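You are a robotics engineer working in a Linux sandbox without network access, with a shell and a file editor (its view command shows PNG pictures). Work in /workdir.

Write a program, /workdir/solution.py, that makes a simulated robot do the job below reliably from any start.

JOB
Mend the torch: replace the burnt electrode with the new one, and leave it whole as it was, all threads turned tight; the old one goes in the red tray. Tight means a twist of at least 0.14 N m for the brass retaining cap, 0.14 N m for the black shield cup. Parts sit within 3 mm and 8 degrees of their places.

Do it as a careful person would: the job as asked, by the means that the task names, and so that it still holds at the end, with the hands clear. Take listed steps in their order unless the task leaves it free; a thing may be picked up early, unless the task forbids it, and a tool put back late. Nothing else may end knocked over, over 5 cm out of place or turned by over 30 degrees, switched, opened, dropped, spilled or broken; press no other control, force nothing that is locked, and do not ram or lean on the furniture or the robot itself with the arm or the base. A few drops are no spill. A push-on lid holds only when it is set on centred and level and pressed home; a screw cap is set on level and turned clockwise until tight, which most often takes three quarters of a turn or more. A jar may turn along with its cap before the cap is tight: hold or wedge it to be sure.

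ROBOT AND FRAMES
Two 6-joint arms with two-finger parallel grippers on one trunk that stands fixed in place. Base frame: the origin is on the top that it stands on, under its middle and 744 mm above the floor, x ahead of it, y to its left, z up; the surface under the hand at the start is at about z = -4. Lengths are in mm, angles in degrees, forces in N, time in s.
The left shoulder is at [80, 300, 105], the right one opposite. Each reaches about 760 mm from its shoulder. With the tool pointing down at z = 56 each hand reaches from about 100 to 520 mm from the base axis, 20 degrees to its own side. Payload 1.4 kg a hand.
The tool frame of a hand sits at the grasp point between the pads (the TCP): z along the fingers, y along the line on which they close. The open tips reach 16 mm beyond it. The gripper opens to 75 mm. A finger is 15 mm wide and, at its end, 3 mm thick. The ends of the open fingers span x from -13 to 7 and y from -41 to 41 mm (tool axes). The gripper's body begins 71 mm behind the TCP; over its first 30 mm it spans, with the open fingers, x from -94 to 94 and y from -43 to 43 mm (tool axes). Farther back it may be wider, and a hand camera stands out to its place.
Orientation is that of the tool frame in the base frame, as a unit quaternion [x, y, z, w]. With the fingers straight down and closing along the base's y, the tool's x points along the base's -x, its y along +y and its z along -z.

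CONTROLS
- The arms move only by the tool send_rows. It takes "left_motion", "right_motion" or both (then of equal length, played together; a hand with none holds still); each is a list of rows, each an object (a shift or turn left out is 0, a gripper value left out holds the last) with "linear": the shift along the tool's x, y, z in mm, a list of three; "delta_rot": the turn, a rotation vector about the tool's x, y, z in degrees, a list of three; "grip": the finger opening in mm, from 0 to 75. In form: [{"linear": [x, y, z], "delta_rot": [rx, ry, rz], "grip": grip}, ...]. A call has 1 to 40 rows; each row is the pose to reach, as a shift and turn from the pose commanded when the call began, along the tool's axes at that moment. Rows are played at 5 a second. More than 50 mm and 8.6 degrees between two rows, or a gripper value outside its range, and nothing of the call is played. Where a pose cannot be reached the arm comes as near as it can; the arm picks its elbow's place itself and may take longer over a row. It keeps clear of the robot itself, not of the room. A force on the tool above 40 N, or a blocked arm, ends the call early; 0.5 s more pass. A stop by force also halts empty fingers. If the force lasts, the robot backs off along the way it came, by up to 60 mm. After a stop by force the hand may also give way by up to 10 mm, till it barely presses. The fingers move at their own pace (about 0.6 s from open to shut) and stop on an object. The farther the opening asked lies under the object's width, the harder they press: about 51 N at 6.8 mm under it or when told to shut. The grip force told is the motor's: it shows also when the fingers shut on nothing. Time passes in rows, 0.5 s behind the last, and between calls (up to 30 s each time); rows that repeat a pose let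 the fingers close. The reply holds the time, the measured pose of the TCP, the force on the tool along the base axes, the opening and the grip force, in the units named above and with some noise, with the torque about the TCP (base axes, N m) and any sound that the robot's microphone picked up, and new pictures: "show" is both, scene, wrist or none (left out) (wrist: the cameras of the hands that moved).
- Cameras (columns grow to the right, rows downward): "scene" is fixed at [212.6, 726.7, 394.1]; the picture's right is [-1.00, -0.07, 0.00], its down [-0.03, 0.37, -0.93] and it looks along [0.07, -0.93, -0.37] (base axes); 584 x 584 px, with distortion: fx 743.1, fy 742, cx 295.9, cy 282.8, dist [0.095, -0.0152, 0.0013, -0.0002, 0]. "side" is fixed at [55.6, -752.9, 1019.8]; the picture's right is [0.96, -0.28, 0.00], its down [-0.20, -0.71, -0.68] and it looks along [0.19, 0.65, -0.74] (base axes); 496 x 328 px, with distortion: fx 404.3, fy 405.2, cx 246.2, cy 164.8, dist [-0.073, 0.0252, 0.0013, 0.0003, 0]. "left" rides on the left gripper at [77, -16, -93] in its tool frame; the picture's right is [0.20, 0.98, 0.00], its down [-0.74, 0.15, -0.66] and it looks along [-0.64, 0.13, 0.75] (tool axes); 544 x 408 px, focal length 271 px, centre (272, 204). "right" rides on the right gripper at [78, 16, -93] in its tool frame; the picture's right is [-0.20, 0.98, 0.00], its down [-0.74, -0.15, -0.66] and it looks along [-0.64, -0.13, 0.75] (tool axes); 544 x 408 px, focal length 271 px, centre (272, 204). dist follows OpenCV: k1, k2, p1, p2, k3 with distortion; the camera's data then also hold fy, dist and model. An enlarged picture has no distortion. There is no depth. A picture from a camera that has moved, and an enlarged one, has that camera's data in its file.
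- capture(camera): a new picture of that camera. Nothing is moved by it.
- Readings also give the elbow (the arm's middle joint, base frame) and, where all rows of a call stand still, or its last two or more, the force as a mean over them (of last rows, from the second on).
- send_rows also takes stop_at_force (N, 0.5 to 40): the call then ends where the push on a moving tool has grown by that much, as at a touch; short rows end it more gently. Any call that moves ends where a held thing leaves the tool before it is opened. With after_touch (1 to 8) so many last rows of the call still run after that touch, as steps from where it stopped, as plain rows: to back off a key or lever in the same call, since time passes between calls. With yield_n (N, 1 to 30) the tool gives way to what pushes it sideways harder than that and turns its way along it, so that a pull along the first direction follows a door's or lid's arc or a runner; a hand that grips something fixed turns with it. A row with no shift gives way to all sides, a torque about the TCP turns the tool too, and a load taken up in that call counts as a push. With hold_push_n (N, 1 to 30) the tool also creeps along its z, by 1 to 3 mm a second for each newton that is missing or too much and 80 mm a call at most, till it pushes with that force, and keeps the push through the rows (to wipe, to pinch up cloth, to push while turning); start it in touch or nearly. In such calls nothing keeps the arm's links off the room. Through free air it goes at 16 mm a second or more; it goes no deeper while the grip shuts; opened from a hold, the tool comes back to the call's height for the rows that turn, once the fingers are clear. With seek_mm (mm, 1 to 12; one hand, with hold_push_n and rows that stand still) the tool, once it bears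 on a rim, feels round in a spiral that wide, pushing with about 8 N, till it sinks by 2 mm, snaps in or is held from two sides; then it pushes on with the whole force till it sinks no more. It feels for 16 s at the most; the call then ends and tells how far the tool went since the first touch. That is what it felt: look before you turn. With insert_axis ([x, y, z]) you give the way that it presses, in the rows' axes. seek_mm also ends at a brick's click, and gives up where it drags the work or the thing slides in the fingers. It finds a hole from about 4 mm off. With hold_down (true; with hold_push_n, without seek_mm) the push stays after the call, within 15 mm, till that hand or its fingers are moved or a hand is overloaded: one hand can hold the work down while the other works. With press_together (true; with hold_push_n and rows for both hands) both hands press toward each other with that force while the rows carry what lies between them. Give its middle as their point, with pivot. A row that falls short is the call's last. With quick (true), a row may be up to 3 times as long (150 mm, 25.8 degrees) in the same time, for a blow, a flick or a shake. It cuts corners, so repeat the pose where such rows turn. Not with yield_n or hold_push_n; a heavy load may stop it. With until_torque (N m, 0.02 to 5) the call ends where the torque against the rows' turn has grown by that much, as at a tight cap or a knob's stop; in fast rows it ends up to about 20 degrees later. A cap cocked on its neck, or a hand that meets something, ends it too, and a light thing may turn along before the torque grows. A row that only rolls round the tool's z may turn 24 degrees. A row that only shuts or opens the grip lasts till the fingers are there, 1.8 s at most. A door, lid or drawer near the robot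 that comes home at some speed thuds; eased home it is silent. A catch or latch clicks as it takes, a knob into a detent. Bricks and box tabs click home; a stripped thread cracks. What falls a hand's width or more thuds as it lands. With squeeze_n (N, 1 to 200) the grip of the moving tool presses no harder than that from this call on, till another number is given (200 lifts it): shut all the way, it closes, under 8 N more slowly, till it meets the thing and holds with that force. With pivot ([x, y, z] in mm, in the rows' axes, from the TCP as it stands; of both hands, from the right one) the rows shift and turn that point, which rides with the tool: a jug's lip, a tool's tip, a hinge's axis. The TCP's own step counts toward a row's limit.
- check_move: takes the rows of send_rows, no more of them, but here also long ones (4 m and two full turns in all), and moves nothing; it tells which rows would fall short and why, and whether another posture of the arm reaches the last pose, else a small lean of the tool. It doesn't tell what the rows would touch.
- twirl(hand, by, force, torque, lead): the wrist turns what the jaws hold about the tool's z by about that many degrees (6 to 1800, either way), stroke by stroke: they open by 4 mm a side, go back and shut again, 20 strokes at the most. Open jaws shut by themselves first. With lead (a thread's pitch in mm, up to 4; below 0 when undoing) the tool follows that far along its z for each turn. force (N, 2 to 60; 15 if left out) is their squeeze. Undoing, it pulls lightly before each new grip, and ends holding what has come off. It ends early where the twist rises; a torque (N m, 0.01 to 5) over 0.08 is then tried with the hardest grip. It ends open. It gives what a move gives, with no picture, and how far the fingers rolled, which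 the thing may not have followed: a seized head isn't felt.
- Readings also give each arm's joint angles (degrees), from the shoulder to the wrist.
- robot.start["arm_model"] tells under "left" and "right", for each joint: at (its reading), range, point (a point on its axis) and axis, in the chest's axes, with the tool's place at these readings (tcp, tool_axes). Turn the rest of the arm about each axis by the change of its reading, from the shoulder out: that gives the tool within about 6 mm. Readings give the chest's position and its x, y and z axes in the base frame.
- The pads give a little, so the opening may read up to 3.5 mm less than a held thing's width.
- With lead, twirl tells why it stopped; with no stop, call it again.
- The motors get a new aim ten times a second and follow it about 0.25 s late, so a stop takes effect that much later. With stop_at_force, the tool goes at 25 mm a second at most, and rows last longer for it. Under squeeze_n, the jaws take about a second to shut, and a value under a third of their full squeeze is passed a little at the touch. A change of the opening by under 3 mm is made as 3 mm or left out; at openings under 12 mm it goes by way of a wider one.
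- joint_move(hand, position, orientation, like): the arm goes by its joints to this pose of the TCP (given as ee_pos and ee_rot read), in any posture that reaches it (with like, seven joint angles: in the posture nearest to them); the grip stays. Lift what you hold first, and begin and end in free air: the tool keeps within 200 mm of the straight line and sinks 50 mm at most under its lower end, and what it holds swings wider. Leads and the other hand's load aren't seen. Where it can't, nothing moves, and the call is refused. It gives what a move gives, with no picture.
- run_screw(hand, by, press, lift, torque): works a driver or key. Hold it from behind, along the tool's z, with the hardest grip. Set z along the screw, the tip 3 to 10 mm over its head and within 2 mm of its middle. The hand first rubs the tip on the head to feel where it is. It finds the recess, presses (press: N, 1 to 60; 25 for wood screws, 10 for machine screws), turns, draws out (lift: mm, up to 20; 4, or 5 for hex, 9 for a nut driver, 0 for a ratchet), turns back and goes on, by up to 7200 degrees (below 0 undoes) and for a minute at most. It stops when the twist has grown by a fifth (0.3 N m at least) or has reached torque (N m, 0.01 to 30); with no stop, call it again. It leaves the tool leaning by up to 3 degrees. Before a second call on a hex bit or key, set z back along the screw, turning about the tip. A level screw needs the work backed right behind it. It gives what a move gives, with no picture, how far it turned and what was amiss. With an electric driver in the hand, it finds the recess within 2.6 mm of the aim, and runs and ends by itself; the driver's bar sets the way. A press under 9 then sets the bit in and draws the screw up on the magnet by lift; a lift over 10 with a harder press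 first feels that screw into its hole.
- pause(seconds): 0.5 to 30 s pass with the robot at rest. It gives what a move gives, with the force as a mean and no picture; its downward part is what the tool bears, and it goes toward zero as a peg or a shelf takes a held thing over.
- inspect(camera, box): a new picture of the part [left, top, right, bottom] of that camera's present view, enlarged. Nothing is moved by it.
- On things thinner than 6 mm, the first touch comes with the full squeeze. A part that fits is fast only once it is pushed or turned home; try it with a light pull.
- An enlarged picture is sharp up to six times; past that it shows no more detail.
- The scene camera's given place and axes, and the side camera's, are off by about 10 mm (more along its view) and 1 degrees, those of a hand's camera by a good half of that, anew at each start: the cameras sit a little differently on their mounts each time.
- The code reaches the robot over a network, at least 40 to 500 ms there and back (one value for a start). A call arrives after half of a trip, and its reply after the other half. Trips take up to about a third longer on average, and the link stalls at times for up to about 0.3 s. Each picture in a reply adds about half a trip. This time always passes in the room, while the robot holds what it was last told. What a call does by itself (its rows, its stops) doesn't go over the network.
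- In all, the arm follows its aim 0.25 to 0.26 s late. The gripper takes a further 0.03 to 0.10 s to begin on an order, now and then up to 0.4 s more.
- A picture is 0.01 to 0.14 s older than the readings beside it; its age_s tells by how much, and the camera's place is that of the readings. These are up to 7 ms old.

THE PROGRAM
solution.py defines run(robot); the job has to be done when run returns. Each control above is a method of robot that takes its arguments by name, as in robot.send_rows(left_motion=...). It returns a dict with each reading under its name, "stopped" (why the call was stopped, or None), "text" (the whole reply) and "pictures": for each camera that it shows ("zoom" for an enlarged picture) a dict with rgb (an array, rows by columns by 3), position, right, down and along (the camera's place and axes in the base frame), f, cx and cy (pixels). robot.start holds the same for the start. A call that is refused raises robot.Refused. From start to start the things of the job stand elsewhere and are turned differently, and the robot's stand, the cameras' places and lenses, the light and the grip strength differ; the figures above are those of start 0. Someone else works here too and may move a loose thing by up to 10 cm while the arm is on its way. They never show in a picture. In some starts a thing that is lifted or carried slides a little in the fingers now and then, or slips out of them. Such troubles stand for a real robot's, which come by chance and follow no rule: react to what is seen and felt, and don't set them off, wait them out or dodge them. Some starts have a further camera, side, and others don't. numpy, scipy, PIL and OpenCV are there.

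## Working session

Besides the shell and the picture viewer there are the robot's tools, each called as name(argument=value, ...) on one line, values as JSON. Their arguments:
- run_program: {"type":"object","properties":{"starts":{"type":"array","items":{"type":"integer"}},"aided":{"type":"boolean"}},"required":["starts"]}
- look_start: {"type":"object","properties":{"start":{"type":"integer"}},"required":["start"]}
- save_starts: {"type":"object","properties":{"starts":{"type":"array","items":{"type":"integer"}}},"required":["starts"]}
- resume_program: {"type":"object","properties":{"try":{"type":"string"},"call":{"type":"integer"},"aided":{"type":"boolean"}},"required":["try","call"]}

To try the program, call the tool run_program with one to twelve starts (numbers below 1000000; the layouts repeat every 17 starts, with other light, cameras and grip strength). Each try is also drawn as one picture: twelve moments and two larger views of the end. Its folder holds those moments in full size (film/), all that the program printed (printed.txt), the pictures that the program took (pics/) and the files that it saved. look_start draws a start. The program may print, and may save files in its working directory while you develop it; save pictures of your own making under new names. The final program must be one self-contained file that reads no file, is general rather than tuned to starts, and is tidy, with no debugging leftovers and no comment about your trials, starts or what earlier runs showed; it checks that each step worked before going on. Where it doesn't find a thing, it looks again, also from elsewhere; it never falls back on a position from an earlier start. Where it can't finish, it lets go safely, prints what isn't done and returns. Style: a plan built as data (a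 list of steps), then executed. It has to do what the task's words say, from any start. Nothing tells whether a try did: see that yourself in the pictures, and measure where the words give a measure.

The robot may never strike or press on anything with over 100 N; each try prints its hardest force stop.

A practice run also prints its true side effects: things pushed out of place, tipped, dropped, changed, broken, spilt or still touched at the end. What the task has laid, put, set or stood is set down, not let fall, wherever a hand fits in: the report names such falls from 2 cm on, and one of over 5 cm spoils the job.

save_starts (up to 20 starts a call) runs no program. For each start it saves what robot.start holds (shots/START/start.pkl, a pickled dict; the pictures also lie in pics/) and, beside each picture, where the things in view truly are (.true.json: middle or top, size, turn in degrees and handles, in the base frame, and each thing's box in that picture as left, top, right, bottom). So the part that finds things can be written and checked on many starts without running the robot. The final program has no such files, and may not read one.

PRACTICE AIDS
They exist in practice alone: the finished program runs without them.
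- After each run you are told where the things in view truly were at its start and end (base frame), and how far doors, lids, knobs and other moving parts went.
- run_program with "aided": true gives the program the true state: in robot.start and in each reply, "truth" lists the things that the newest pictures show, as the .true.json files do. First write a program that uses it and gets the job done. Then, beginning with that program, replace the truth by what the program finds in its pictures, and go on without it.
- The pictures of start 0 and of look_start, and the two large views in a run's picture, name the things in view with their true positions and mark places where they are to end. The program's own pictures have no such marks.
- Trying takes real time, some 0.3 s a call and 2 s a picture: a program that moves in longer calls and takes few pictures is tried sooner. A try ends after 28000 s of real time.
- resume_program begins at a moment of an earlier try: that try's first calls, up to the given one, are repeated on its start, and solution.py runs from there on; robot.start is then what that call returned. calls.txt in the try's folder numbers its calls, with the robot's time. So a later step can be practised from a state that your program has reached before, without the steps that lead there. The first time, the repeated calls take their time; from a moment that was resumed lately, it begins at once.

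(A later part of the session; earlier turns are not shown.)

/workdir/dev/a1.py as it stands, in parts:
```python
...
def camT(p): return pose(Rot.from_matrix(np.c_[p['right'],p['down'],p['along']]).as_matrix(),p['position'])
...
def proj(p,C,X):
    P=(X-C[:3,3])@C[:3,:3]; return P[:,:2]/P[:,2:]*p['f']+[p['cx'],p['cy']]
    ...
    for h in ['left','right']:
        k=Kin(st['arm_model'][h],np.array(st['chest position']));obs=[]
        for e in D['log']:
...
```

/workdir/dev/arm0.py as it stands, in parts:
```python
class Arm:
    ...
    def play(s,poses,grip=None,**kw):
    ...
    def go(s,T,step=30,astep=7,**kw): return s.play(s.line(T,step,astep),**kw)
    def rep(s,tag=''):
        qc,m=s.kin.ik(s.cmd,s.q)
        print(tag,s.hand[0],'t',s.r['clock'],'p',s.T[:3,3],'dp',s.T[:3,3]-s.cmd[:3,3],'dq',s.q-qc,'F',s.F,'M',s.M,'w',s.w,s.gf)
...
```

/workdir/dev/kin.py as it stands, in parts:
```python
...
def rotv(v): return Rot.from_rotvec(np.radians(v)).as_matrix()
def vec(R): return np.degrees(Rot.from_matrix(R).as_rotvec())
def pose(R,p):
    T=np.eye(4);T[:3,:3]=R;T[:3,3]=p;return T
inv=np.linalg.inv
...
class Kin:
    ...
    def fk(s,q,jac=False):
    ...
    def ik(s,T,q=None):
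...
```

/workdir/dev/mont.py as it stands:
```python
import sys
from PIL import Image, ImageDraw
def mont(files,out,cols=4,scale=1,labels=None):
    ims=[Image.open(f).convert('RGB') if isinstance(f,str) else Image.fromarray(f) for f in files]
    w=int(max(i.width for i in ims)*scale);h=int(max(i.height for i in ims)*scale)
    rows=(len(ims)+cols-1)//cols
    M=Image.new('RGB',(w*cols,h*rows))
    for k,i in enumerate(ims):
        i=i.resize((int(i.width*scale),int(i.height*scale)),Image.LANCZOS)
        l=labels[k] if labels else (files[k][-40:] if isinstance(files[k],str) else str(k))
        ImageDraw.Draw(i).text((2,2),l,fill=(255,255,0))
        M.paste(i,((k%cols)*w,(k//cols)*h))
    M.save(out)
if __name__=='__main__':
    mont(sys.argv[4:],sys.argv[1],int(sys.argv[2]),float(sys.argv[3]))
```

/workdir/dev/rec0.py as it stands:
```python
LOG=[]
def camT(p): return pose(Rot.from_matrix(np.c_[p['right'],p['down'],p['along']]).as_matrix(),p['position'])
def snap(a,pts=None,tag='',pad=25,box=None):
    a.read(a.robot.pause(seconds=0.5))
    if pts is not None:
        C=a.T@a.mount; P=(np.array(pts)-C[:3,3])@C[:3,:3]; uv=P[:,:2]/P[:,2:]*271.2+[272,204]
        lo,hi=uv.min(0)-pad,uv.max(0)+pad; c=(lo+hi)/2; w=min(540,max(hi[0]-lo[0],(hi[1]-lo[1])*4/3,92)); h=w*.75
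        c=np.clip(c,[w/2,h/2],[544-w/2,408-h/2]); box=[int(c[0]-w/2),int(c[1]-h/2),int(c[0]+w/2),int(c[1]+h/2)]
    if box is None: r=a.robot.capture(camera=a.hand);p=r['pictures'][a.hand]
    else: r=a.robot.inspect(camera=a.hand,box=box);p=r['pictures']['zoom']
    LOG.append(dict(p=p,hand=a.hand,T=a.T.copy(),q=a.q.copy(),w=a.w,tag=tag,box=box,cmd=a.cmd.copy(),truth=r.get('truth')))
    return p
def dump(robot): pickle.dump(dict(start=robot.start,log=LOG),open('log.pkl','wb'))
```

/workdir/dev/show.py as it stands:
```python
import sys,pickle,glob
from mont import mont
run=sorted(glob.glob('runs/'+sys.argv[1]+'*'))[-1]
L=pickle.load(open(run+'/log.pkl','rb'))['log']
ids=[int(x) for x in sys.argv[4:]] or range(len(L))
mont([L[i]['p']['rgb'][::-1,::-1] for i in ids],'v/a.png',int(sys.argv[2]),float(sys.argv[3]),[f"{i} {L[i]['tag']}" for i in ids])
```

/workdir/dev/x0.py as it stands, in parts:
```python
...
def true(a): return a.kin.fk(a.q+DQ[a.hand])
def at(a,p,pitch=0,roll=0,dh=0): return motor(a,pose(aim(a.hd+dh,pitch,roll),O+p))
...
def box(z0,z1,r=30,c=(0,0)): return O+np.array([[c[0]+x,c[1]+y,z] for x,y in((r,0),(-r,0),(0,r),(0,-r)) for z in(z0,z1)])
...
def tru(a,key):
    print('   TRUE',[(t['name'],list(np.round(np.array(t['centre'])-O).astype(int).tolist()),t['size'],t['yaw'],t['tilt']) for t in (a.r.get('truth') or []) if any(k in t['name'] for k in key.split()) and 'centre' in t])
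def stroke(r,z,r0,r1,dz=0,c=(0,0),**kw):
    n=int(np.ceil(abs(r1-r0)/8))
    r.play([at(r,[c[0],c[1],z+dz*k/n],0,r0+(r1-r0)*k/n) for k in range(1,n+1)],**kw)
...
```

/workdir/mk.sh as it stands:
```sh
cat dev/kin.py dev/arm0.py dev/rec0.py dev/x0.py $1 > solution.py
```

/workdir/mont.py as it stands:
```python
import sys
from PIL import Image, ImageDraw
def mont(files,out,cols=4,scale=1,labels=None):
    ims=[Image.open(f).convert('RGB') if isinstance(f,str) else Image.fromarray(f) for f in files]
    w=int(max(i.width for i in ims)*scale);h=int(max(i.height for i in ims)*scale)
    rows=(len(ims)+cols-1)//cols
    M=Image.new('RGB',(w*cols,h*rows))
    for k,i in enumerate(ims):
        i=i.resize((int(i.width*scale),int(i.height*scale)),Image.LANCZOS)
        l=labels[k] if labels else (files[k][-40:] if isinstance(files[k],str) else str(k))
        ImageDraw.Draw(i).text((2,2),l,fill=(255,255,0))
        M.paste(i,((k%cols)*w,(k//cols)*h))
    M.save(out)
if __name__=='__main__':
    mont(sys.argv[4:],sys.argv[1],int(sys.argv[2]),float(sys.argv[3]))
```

View /workdir/v/a.png

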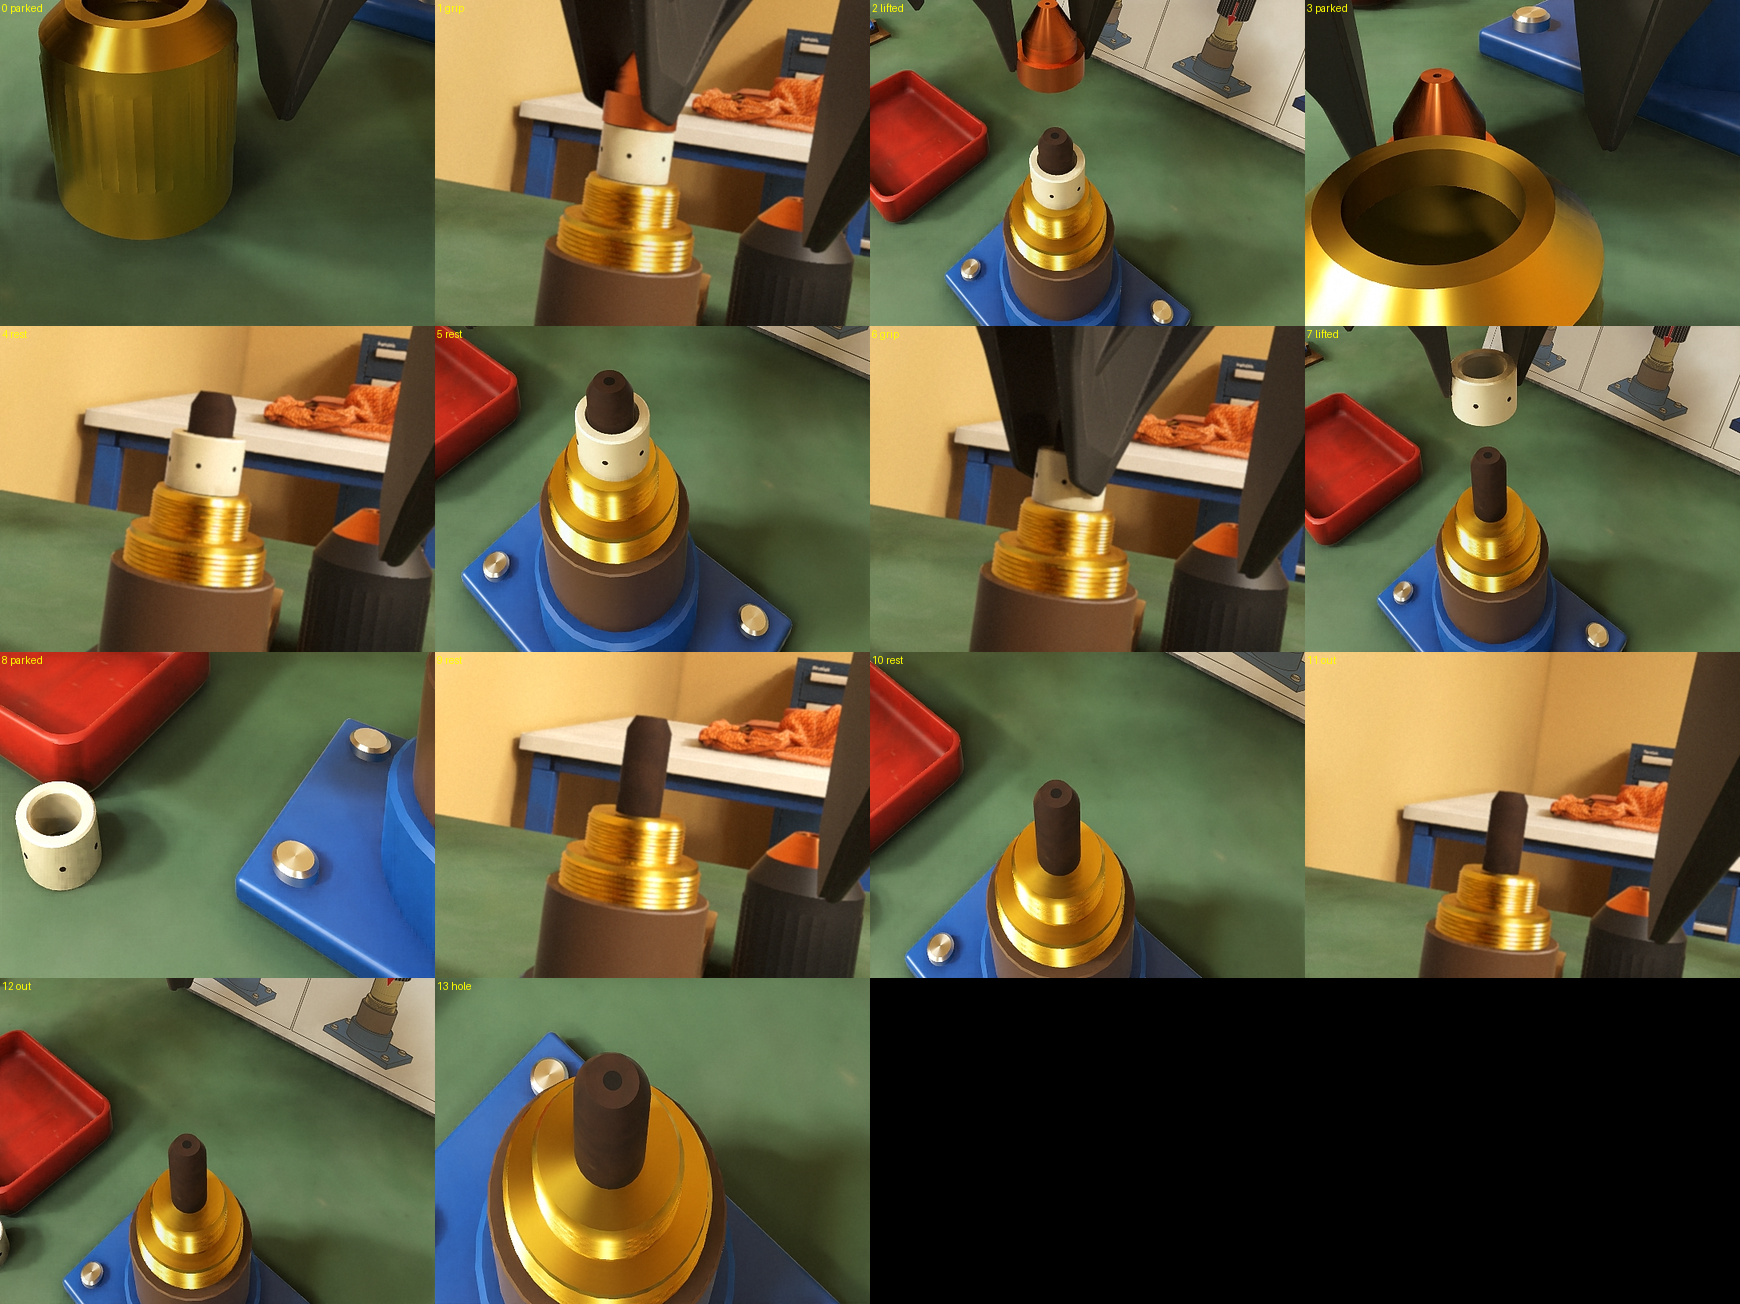

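```bash
cd /workdir; cat > dev/e3.py <<'E'
def main(robot,l,r):
    l.go(at(l,[-90,170,150],35,0,0))
    r.go(at(r,[0,0,150],20),grip=40)
    r.go(at(r,[1,0,108],20),step=10);r.play([r.cmd],grip=0,squeeze_n=25);rep(r,'shut')
    for d in [3,6,10,35]:
        r.go(at(r,[1,0,108+d],20),step=3);rep(r,'lift');tru(r,'burnt')
    snap(r,box(105,150,10),'out',pad=5)
    r.go(at(r,r.u*25+[0,0,150],10));snap(r,box(72,85,15),'hole',pad=5)
    for off in [0,1.5,-1.5,2.5,-2.5,3.5,-3.5,5,-5]:
        c=r.u*off+[1,0,0]
        r.go(at(r,c+[0,0,130],20));r.go(at(r,c+[0,0,123],20),step=3);a=(true(r)[:3,3]-O)
        r.go(at(r,c+[0,0,115],20),step=2);b=true(r)[:3,3]-O
        print('off',off,a,b,r.F);tru(r,'burnt')
        r.go(at(r,c+[0,0,130],20),step=4)
    r.go(at(r,[0,0,143],20));snap(r,box(105,150,10),'out',pad=5)
    r.go(at(r,[1,0,125],20));r.go(at(r,[1,0,106],20),step=2);rep(r,'in');tru(r,'burnt')
    r.play([r.cmd],grip=40);r.go(at(r,[0,0,150],20));tru(r,'burnt')
    E=np.array([-82.4,-84.4,0])
    r.go(at(r,E+[0,0,150],20,0,20));r.go(at(r,E+[0,0,60],20,0,20));snap(r,box(0,40,10,E),'new',pad=5)
E
sh mk.sh dev/e3.py
```

```text
(no output)
```

resume_program(try="008_start10", call=179, aided=true)

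```text
start 10: the program ran to its end; ended at 452 s after 60 calls; force stops 0; side effects: none; picture: runs/009_start10/film.png
truly, at the start (base frame, mm): new electrode middle [160.0, -95.0, 12.0], turned -61.0 degrees; black shield cup middle [243.0, -10.0, 88.0], turned -86.0 degrees; red tray top [234.0, 139.0, -4.0], turned -86.0 degrees; blue inlet guide middle [277.0, 325.0, 10.0], turned -176.0 degrees; brass outlet guide middle [217.0, 326.0, 10.0], turned 4.0 degrees; red tray middle [234.0, 139.0, 4.0], turned -86.0 degrees; feed drive leaflet middle [482.0, 546.0, 125.0], turned -86.0 degrees; torch leaflet middle [516.0, -31.0, 125.0], turned -86.0 degrees; yellow axle cap middle [125.0, 353.0, 0.0], turned 94.0 degrees; black roll knob middle [112.0, 547.0, 4.0], turned 94.0 degrees
truly, at the end (base frame, mm): new electrode middle [160.0, -95.0, 12.0], turned -61.0 degrees; cream swirl ring middle [172.0, 99.0, 0.0], turned -126.0 degrees; copper torch nozzle middle [160.0, -2.0, 5.0], turned -80.0 degrees; brass retaining cap middle [125.0, -43.0, 12.0], turned 34.0 degrees; black shield cup middle [164.0, -232.0, 26.0], turned 29.0 degrees; red tray top [234.0, 139.0, -4.0], turned -86.0 degrees; red tray middle [234.0, 139.0, 4.0], turned -86.0 degrees; brass outlet guide middle [217.0, 326.0, 10.0], turned 4.0 degrees; yellow axle cap middle [125.0, 353.0, 0.0], turned 94.0 degrees; blue inlet guide middle [277.0, 325.0, 10.0], turned -176.0 degrees; torch leaflet middle [516.0, -31.0, 125.0], turned -86.0 degrees; black roll knob middle [112.0, 547.0, 4.0], turned 94.0 degrees
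 TRUE []
off 0 [  0.18   0.15 122.33] [ -1.22  -0.96 115.1 ] [-0.1  1.3  0.7]
   TRUE []
off 1.5 [  1.26   0.6  123.1 ] [ -0.62  -0.72 114.8 ] [ 0.2 -0.5  0.8]
   TRUE []
off -1.5 [ -1.41  -3.09 122.51] [ -0.77  -2.08 114.87] [2.  2.1 0.5]
   TRUE []
off 2.5 [  1.98   2.28 122.42] [  0.58   1.18 118.45] [ 0.3 -0.6 12.3]
   TRUE []
off -2.5 [ -1.97  -2.73 123.5 ] [ -3.15  -3.5  118.55] [-0.3 -0.3 10.3]
   TRUE []
off 3.5 [  1.78   1.97 123.68] [  1.15   0.98 118.52] [0.1 0.1 8.3]
   TRUE []
off -3.5 [ -3.43  -3.94 123.58] [ -3.14  -4.59 118.65] [1.  0.3 9.9]
   TRUE []
off 5 [  0.96   3.07 123.49] [  1.25   2.41 118.72] [ 0.6 -0.1  8.2]
   TRUE []
off -5 [ -3.92  -5.28 124.27] [ -4.29  -5.87 118.93] [ 0.3 -0.2  6.1]
   TRUE []
in t 444.0 p [ -0.04  -1.49 107.78] rot [ 16.4  -10.44  -0.23] F [ 0.1 -0.7  0.7] M [ 0.01 -0.02  0.02] w 11.8 21.7 []
   TRUE [('burnt electrode', [2, 1, 93], [13.0, 13.0, 40.0], -86.0, 0)]
   TRUE [('burnt electrode', [2, 0, 92], [13.0, 13.0, 40.0], -86.0, 0)]
```

```bash
cd /workdir; cat runs/009*/printed.txt | sed 's/rot \[[^]]*\]//' | cut -c1-150 | head -18; python3 dev/show.py 009 2 1
```

```text
shut t 373.0 p [ -0.81  -2.14 107.45]  F [0.3 0.2 0.4] M [ 0.   -0.01 -0.04] w 11.8 21.7 []
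lift t 374.2 p [ -0.68  -1.37 110.58]  F [-1.1 -0.9 -0.9] M [ 0.06 -0.04  0.02] w 11.8 21.8 []
   TRUE []
lift t 375.4 p [ -0.51  -1.66 112.46]  F [-0.9 -1.7 -1.2] M [ 0.02 -0.01 -0.01] w 11.8 22.2 []
   TRUE []
lift t 376.7 p [ -0.33  -1.38 116.85]  F [-0.6 -1.5  0.5] M [ 0.01 -0.03 -0.02] w 11.8 21.8 []
   TRUE []
lift t 379.3 p [ -0.33   0.15 141.62]  F [-0.6 -1.6 -0.9] M [0.04 0.01 0.01] w 11.8 22.3 []
   TRUE []
off 0 [  0.18   0.15 122.33] [ -1.22  -0.96 115.1 ] [-0.1  1.3  0.7]
   TRUE []
off 1.5 [  1.26   0.6  123.1 ] [ -0.62  -0.72 114.8 ] [ 0.2 -0.5  0.8]
   TRUE []
off -1.5 [ -1.41  -3.09 122.51] [ -0.77  -2.08 114.87] [2.  2.1 0.5]
   TRUE []
off 2.5 [  1.98   2.28 122.42] [  0.58   1.18 118.45] [ 0.3 -0.6 12.3]
   TRUE []
off -2.5 [ -1.97  -2.73 123.5 ] [ -3.15  -3.5  118.55] [-0.3 -0.3 10.3]
```

View /workdir/v/a.png

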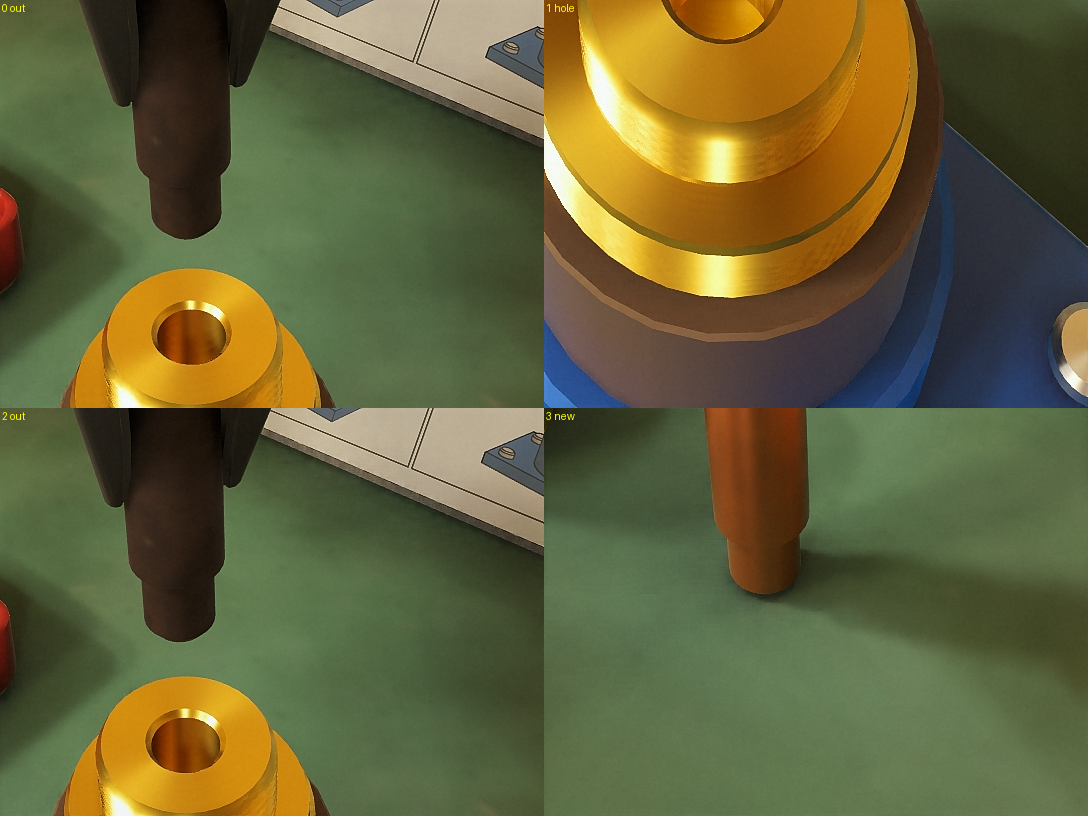

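```bash
cd /workdir; cat > dev/e3.py <<'E'
def look(l,key):
    snap(l,box(60,130,22),pad=5);l.r={'truth':LOG[-1]['truth']};tru(l,key)
def main(robot,l,r):
    l.go(at(l,[-20,170,110],45,0,-20))
    r.go(at(r,[0,0,115],20),step=5);rep(r,'near')
    r.go(at(r,[0,0,98],20),step=2);rep(r,'on');look(l,'retain')
    r.play([r.cmd],grip=54);z=105;roll=0
    r.go(at(r,[0,0,z]))
    for i in range(5):
        stroke(r,z,roll,-100);r.play([r.cmd],grip=0,squeeze_n=20)
        r.go(at(r,[0,0,z-1.5],0,-100))
        stroke(r,z-1.5,-100,100,-.8);z-=.8;roll=100;rep(r,'turned');look(l,'retain')
        r.go(at(r,[0,0,z+6],0,roll),step=3);print('pull',r.F)
        r.go(at(r,[0,0,z],0,roll),step=3)
        r.play([r.cmd],grip=54)
    for sq in [20,200]:
        stroke(r,z,roll,-100);r.play([r.cmd],grip=0,squeeze_n=sq)
        for roll in range(-92,101,8):
            r.go(at(r,[0,0,z-.5],0,roll),astep=8.5);lag=vec(r.cmd[:3,:3].T@r.T[:3,:3])[2];print(roll,'lag %.1f'%lag,'Mz',r.M[2],[x for x in r.r['text'].split('\n') if 'sound' in x])
            if abs(r.M[2])>.7 or r.r['stopped']: break
        look(l,'retain');r.play([r.cmd],grip=54);look(l,'retain')
E
sh mk.sh dev/e3.py
```

```text
(no output)
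```

resume_program(try="007_start10", call=113, aided=true)

```text
start 10: the program ran to its end; ended at 446 s after 95 calls; force stops 0; side effects: none; picture: runs/010_start10/film.png
truly, at the start (base frame, mm): new electrode middle [160.0, -95.0, 12.0], turned -61.0 degrees; black shield cup middle [243.0, -10.0, 88.0], turned -86.0 degrees; red tray top [234.0, 139.0, -4.0], turned -86.0 degrees; blue inlet guide middle [277.0, 325.0, 10.0], turned -176.0 degrees; brass outlet guide middle [217.0, 326.0, 10.0], turned 4.0 degrees; red tray middle [234.0, 139.0, 4.0], turned -86.0 degrees; feed drive leaflet middle [482.0, 546.0, 125.0], turned -86.0 degrees; torch leaflet middle [516.0, -31.0, 125.0], turned -86.0 degrees; yellow axle cap middle [125.0, 353.0, 0.0], turned 94.0 degrees; black roll knob middle [112.0, 547.0, 4.0], turned 94.0 degrees
truly, at the end (base frame, mm): new electrode middle [160.0, -95.0, 12.0], turned -61.0 degrees; cream swirl ring middle [243.0, -10.0, 84.0], turned -86.0 degrees; copper torch nozzle middle [244.0, -10.0, 105.0], turned -86.0 degrees; brass retaining cap middle [243.0, -10.0, 87.0], turned 33.0 degrees; black shield cup middle [199.0, -141.0, 26.0], turned 31.0 degrees; red tray top [234.0, 139.0, -4.0], turned -86.0 degrees; red tray middle [234.0, 139.0, 4.0], turned -86.0 degrees; brass outlet guide middle [217.0, 326.0, 10.0], turned 4.0 degrees; blue inlet guide middle [277.0, 325.0, 10.0], turned -176.0 degrees; yellow axle cap middle [125.0, 353.0, 0.0], turned 94.0 degrees; torch leaflet middle [516.0, -31.0, 125.0], turned -86.0 degrees; black roll knob middle [112.0, 547.0, 4.0], turned 94.0 degrees
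[-3.6 -1.5 -3.1]
-92 lag -0.5 Mz 0.04 []
-84 lag -0.3 Mz 0.04 []
-76 lag -0.4 Mz 0.06 []
-68 lag -0.6 Mz 0.07 []
-60 lag -0.4 Mz 0.05 []
-52 lag -0.6 Mz 0.06 []
-44 lag -0.4 Mz 0.05 []
-36 lag -0.9 Mz 0.16 []
-28 lag -1.2 Mz 0.21 []
-20 lag -1.8 Mz 0.23 []
-12 lag -2.2 Mz 0.36 []
-4 lag -2.0 Mz 0.26 []
4 lag -1.3 Mz 0.14 []
12 lag -0.9 Mz 0.13 []
20 lag -2.3 Mz 0.28 []
28 lag -1.8 Mz 0.27 []
36 lag -1.2 Mz 0.16 []
44 lag -1.6 Mz 0.29 []
52 lag -2.2 Mz 0.36 []
60 lag -2.2 Mz 0.18 []
68 lag -0.9 Mz 0.05 []
76 lag -2.0 Mz 0.35 []
84 lag -2.4 Mz 0.27 []
92 lag -1.8 Mz 0.18 []
100 lag -0.9 Mz 0.03 []
   TRUE [('brass retaining cap', [1, 1, 95], [34.0, 34.0, 39.0], 33.0, 0)]
   TRUE [('brass retaining cap', [1, 1, 95], [34.0, 34.0, 39.0], 33.0, 0)]
-92 lag -2.8 Mz 0.57 []
-84 lag -1.4 Mz 0.23 []
-76 lag -2.1 Mz 0.36 []
-68 lag -4.4 Mz 0.75 []
   TRUE [('brass retaining cap', [1, 1, 95], [34.0, 34.0, 39.0], 33.0, 0)]
   TRUE [('brass retaining cap', [1, 1, 95], [34.0, 34.0, 39.0], 33.0, 0)]
```

```bash
cd /workdir; cat runs/010*/printed.txt | sed 's/rot \[[^]]*\]//; s/ \[\]$//' | cut -c1-150 | awk '/lag/{printf "%s | ",$0;next}{print}'
```

```text
near t 279.1 p [ -0.72  -1.45 116.14]  F [0.2 1.2 0.2] M [-0.01  0.03  0.  ] w 34.0 15.9
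on t 281.7 p [ -1.3   -1.11 102.53]  F [0.3 0.1 7.9] M [-0.08  0.05  0.01] w 34.0 16.3
   TRUE [('brass retaining cap', [1, 1, 98], [34.0, 34.0, 39.0], 33.0, 0)]
turned t 298.9 p [ -1.99  -1.24 104.25]  F [1.2 1.3 4.3] M [-0.02  0.03  0.1 ] w 33.8 16.5
   TRUE [('brass retaining cap', [1, 1, 98], [34.0, 34.0, 39.0], -168.0, 0)]
pull [-3.4 -2.1 -7.5]
turned t 320.9 p [ -2.27  -1.59 103.49]  F [1.5 2.6 3.7] M [0.01 0.02 0.05] w 33.9 16.4
   TRUE [('brass retaining cap', [1, 1, 97], [34.0, 34.0, 39.0], -15.0, 0)]
pull [-3.7 -3.1 -8.2]
turned t 342.0 p [ -2.14  -1.42 103.37]  F [1.5 1.3 2.6] M [-0.02 -0.01  0.04] w 34.0 16.5
   TRUE [('brass retaining cap', [1, 1, 96], [34.0, 34.0, 39.0], 144.0, 0)]
pull [-4.4 -2.4 -2.4]
turned t 363.1 p [ -2.21  -1.5  102.27]  F [1.3 0.  3.8] M [ 0.21 -0.17  0.09] w 33.1 17.2
   TRUE [('brass retaining cap', [1, 1, 96], [34.0, 34.0, 39.0], -55.0, 0)]
pull [-2.9 -1.1 -4.4]
turned t 384.1 p [ -2.39  -1.28 101.49]  F [1.6 1.7 4.3] M [-0.03 -0.01  0.04] w 33.9 16.3
   TRUE [('brass retaining cap', [1, 1, 95], [34.0, 34.0, 39.0], 106.0, 0)]
pull [-3.6 -1.5 -3.1]
-92 lag -0.5 Mz 0.04 | -84 lag -0.3 Mz 0.04 | -76 lag -0.4 Mz 0.06 | -68 lag -0.6 Mz 0.07 | -60 lag -0.4 Mz 0.05 | -52 lag -0.6 Mz 0.06 | -44 lag -0.4 Mz 0.05 | -36 lag -0.9 Mz 0.16 | -28 lag -1.2 Mz 0.21 | -20 lag -1.8 Mz 0.23 | -12 lag -2.2 Mz 0.36 | -4 lag -2.0 Mz 0.26 | 4 lag -1.3 Mz 0.14 | 12 lag -0.9 Mz 0.13 | 20 lag -2.3 Mz 0.28 | 28 lag -1.8 Mz 0.27 | 36 lag -1.2 Mz 0.16 | 44 lag -1.6 Mz 0.29 | 52 lag -2.2 Mz 0.36 | 60 lag -2.2 Mz 0.18 | 68 lag -0.9 Mz 0.05 | 76 lag -2.0 Mz 0.35 | 84 lag -2.4 Mz 0.27 | 92 lag -1.8 Mz 0.18 | 100 lag -0.9 Mz 0.03 |    TRUE [('brass retaining cap', [1, 1, 95], [34.0, 34.0, 39.0], 33.0, 0)]
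   TRUE [('brass retaining cap', [1, 1, 95], [34.0, 34.0, 39.0], 33.0, 0)]
-92 lag -2.8 Mz 0.57 | -84 lag -1.4 Mz 0.23 | -76 lag -2.1 Mz 0.36 | -68 lag -4.4 Mz 0.75 |    TRUE [('brass retaining cap', [1, 1, 95], [34.0, 34.0, 39.0], 33.0, 0)]
   TRUE [('brass retaining cap', [1, 1, 95], [34.0, 34.0, 39.0], 33.0, 0)]
                                                                                                                                                      
```

```bash
cd /workdir
cat > dev/a6.py <<'E'
import sys;sys.path.insert(0,'dev')
from a1 import *
from mont import mont
st=pickle.load(open('shots/10/start.pkl','rb'));k=Kin(st['arm_model']['left'],np.array(st['chest position']))
O=np.array([243.15,-10.12,-7.72]);ims=[]
for run,i in [('005',3),('006',4),('007',3),('008',9)]:
    e=pickle.load(open(f'runs/{run}_start10/log.pkl','rb'))['log'][i];p=e['p'];q=k.ik(e['T'],e['q'])[0];M=inv(e['T'])@camT(p)
    M=pose(M[:3,:3]@rotv([-.2,.11,.21]),M[:3,3]+[-1.37,-1.45,2.18]);C=k.fk(q+[0.96,0.04,0.96,-0.77,1.59,-0.95])@M
    d=O-C[:3,3];print(d);u=np.cross(d,[0,0,1]);u/=np.linalg.norm(u)
    X,Z=np.meshgrid(np.arange(-27,27,.125),np.arange(135,55,-.125))
    uv=proj(p,C,O+X.ravel()[:,None]*u+Z.ravel()[:,None]*[0,0,1]).reshape(*X.shape,2).astype(np.float32)-.5
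    im=cv2.remap(p['rgb'],uv[...,0],uv[...,1],2)
    for z in range(55,135,5):
        im[(135-z)*8-1,::3]=(0,255,255);cv2.putText(im,str(z),(0,(135-z)*8-2),0,.35,(255,255,255))
    for x in range(-25,26,5): im[::3,(x+27)*8]=(0,255,255)
    ims.append(im)
mont(ims,'v/a.png',4)
E
python3 dev/a6.py
```

```text
[ 143.12 -205.78 -120.2 ]
[ 142.23 -205.69 -121.02]
[ 145.84 -219.15 -117.55]
[  57.64 -263.9  -121.29]
```

View /workdir/v/a.png

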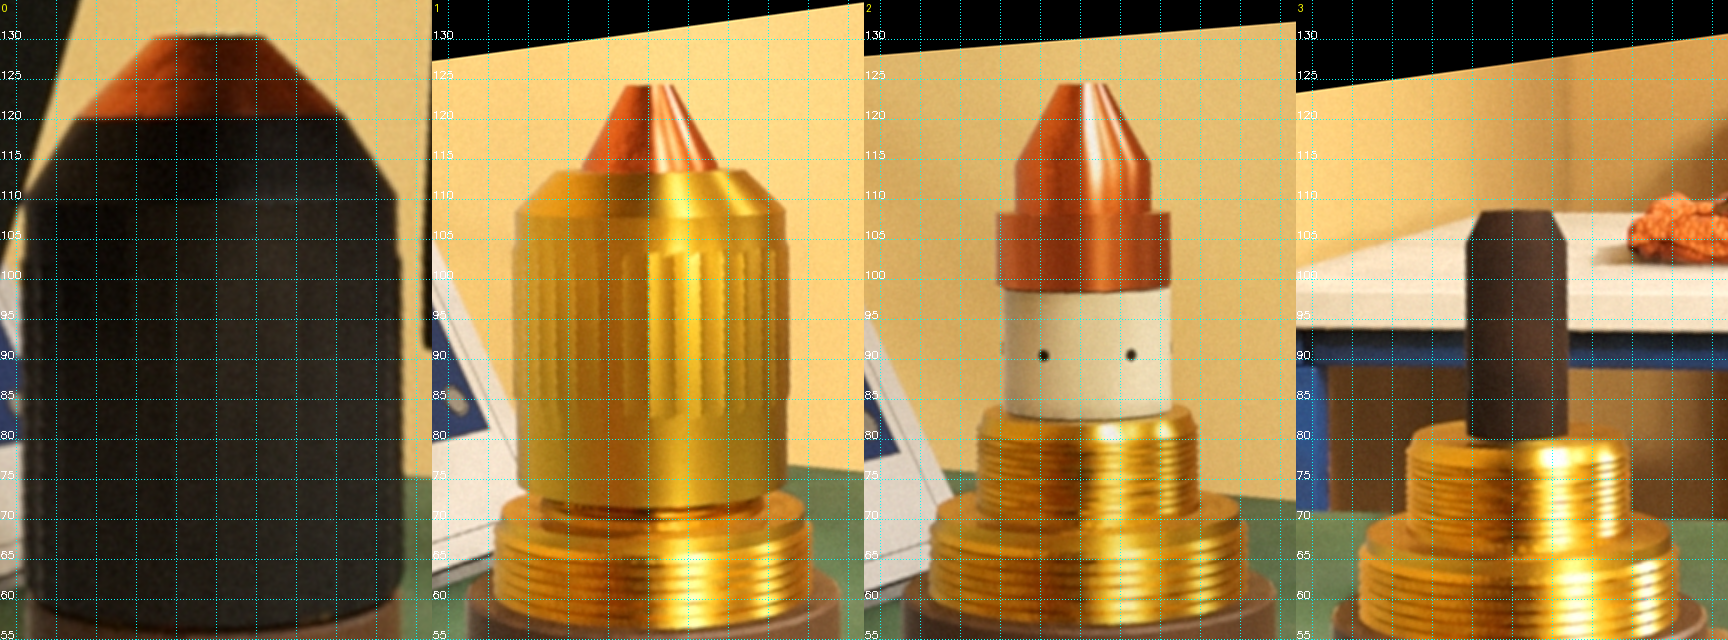

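```bash
cd /workdir && ls && ls dev runs && cat dev/kin.py dev/arm0.py dev/rec0.py
```

```text
dev
mk.sh
mont.py
pics
runs
shots
solution.py
start0
v
dev:
a1.py
a2.py
a3.py
a4.py
a5.py
a6.py
arm0.py
e1.py
e2.py
e3.py
kin.py
mont.py
poses.pkl
rec0.py
show.py
x0.py

runs:
002_start12
003_start12
004_start10
004_start3
005_start10
006_start10
007_start10
008_start10
009_start10
010_start10
import numpy as np, cv2, pickle, time
from scipy.spatial.transform import Rotation as Rot
from scipy.optimize import least_squares
np.set_printoptions(precision=2,suppress=True,linewidth=200)
def rotv(v): return Rot.from_rotvec(np.radians(v)).as_matrix()
def vec(R): return np.degrees(Rot.from_matrix(R).as_rotvec())
def pose(R,p):
    T=np.eye(4);T[:3,:3]=R;T[:3,3]=p;return T
inv=np.linalg.inv
DOWN=np.diag([-1.,1,-1])
def aim(heading,pitch,roll=0):
    return rotv([0,0,heading])@rotv([0,-pitch,0])@DOWN@rotv([0,0,roll])
J=[0,1,3,4,5,6]
class Kin:
    def __init__(s,m,chest):
        s.q0=np.array(m['at'])[J]; s.rng=np.array(m['range'])[J]
        s.pt=np.array(m['point'])[J]+chest; a=np.array(m['axis'])[J]; s.ax=a/np.linalg.norm(a,axis=1)[:,None]
        s.T0=pose(Rot.from_matrix(np.array(m['tool_axes']).T).as_matrix(),np.array(m['tcp'])+chest)
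    def fk(s,q,jac=False):
        T=np.eye(4);A=[];P=[]
        for a,p,d in zip(s.ax,s.pt,q-s.q0):
            A.append(T[:3,:3]@a);P.append(T[:3,:3]@p+T[:3,3])
            R=cv2.Rodrigues(a*np.radians(d))[0];T=T@pose(R,p-R@p)
        T=T@s.T0
        if not jac: return T
        A=np.array(A);P=np.array(P)
        return T,np.vstack([np.radians(np.cross(A,T[:3,3]-P)).T,A.T])
    def ik(s,T,q=None):
        q=s.q0.copy() if q is None else np.array(q,float)
        W=np.array([1,1,1,4,4,4.])
        for _ in range(60):
            F,Jm=s.fk(q,True)
            e=np.r_[T[:3,3]-F[:3,3],vec(T[:3,:3]@F[:3,:3].T)]*W
            if np.abs(e).max()<.01: break
            Jm=Jm*W[:,None]
            d=np.linalg.solve(Jm.T@Jm+.01*np.eye(6),Jm.T@e)
            q+=d*min(1,20/np.abs(d).max())
        q=(q+180)%360-180
        margin=min((q-s.rng[:,0]).min(),(s.rng[:,1]-q).min())
        return q,(margin if np.abs(e).max()<.1 else -99)
class Arm:
    def __init__(s,robot,hand):
        s.robot,s.hand=robot,hand
        st=robot.start
        s.kin=Kin(st['arm_model'][hand],np.array(st['chest position']))
        s.read(st); s.cmd=s.T.copy()
    def read(s,r):
        h=s.hand;s.r=r
        s.T=pose(Rot.from_quat(r[h+'_ee_rot']).as_matrix(),r[h+'_ee_pos'])
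        s.q=np.array(r[h+'_joint angles'])[J]; s.F=np.array(r[h+'_ft_force']); s.M=np.array(r[h+'_wrist_torque']); s.w=r[h+'_gripper_width']; s.gf=r[h+'_grip_force']
    def play(s,poses,grip=None,**kw):
        for i in range(0,len(poses),40):
            rows=[]
            for T in poses[i:i+40]:
                D=inv(s.cmd)@T
                row={'linear':[float(x) for x in D[:3,3]],'delta_rot':[float(x) for x in vec(D[:3,:3])]}
                if grip is not None: row['grip']=float(grip)
                rows.append(row)
            r=s.robot.send_rows(**{s.hand+'_motion':rows},**kw); s.read(r); s.cmd=T.copy()
            if r['stopped']: print('STOPPED',r['stopped']); s.cmd=s.T.copy(); break
        return r
    def line(s,T,step=30,astep=7):
        A=s.cmd;v=vec(A[:3,:3].T@T[:3,:3]);d=T[:3,3]-A[:3,3]
        n=int(max(1,np.ceil(np.linalg.norm(d)/step),np.ceil(np.linalg.norm(v)/astep)))
        return [pose(A[:3,:3]@rotv(v*k/n),A[:3,3]+d*k/n) for k in range(1,n+1)]
    def go(s,T,step=30,astep=7,**kw): return s.play(s.line(T,step,astep),**kw)
    def rep(s,tag=''):
        qc,m=s.kin.ik(s.cmd,s.q)
        print(tag,s.hand[0],'t',s.r['clock'],'p',s.T[:3,3],'dp',s.T[:3,3]-s.cmd[:3,3],'dq',s.q-qc,'F',s.F,'M',s.M,'w',s.w,s.gf)
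def sh(T,d):
    T=T.copy();T[:3,3]+=d;return T
LOG=[]
def camT(p): return pose(Rot.from_matrix(np.c_[p['right'],p['down'],p['along']]).as_matrix(),p['position'])
def snap(a,pts=None,tag='',pad=25,box=None):
    a.read(a.robot.pause(seconds=0.5))
    if pts is not None:
        C=a.T@a.mount; P=(np.array(pts)-C[:3,3])@C[:3,:3]; uv=P[:,:2]/P[:,2:]*271.2+[272,204]
        lo,hi=uv.min(0)-pad,uv.max(0)+pad; c=(lo+hi)/2; w=min(540,max(hi[0]-lo[0],(hi[1]-lo[1])*4/3,92)); h=w*.75
        c=np.clip(c,[w/2,h/2],[544-w/2,408-h/2]); box=[int(c[0]-w/2),int(c[1]-h/2),int(c[0]+w/2),int(c[1]+h/2)]
    if box is None: r=a.robot.capture(camera=a.hand);p=r['pictures'][a.hand]
    else: r=a.robot.inspect(camera=a.hand,box=box);p=r['pictures']['zoom']
    LOG.append(dict(p=p,hand=a.hand,T=a.T.copy(),q=a.q.copy(),w=a.w,tag=tag,box=box,cmd=a.cmd.copy(),truth=r.get('truth')))
    return p
def dump(robot): pickle.dump(dict(start=robot.start,log=LOG),open('log.pkl','wb'))
```

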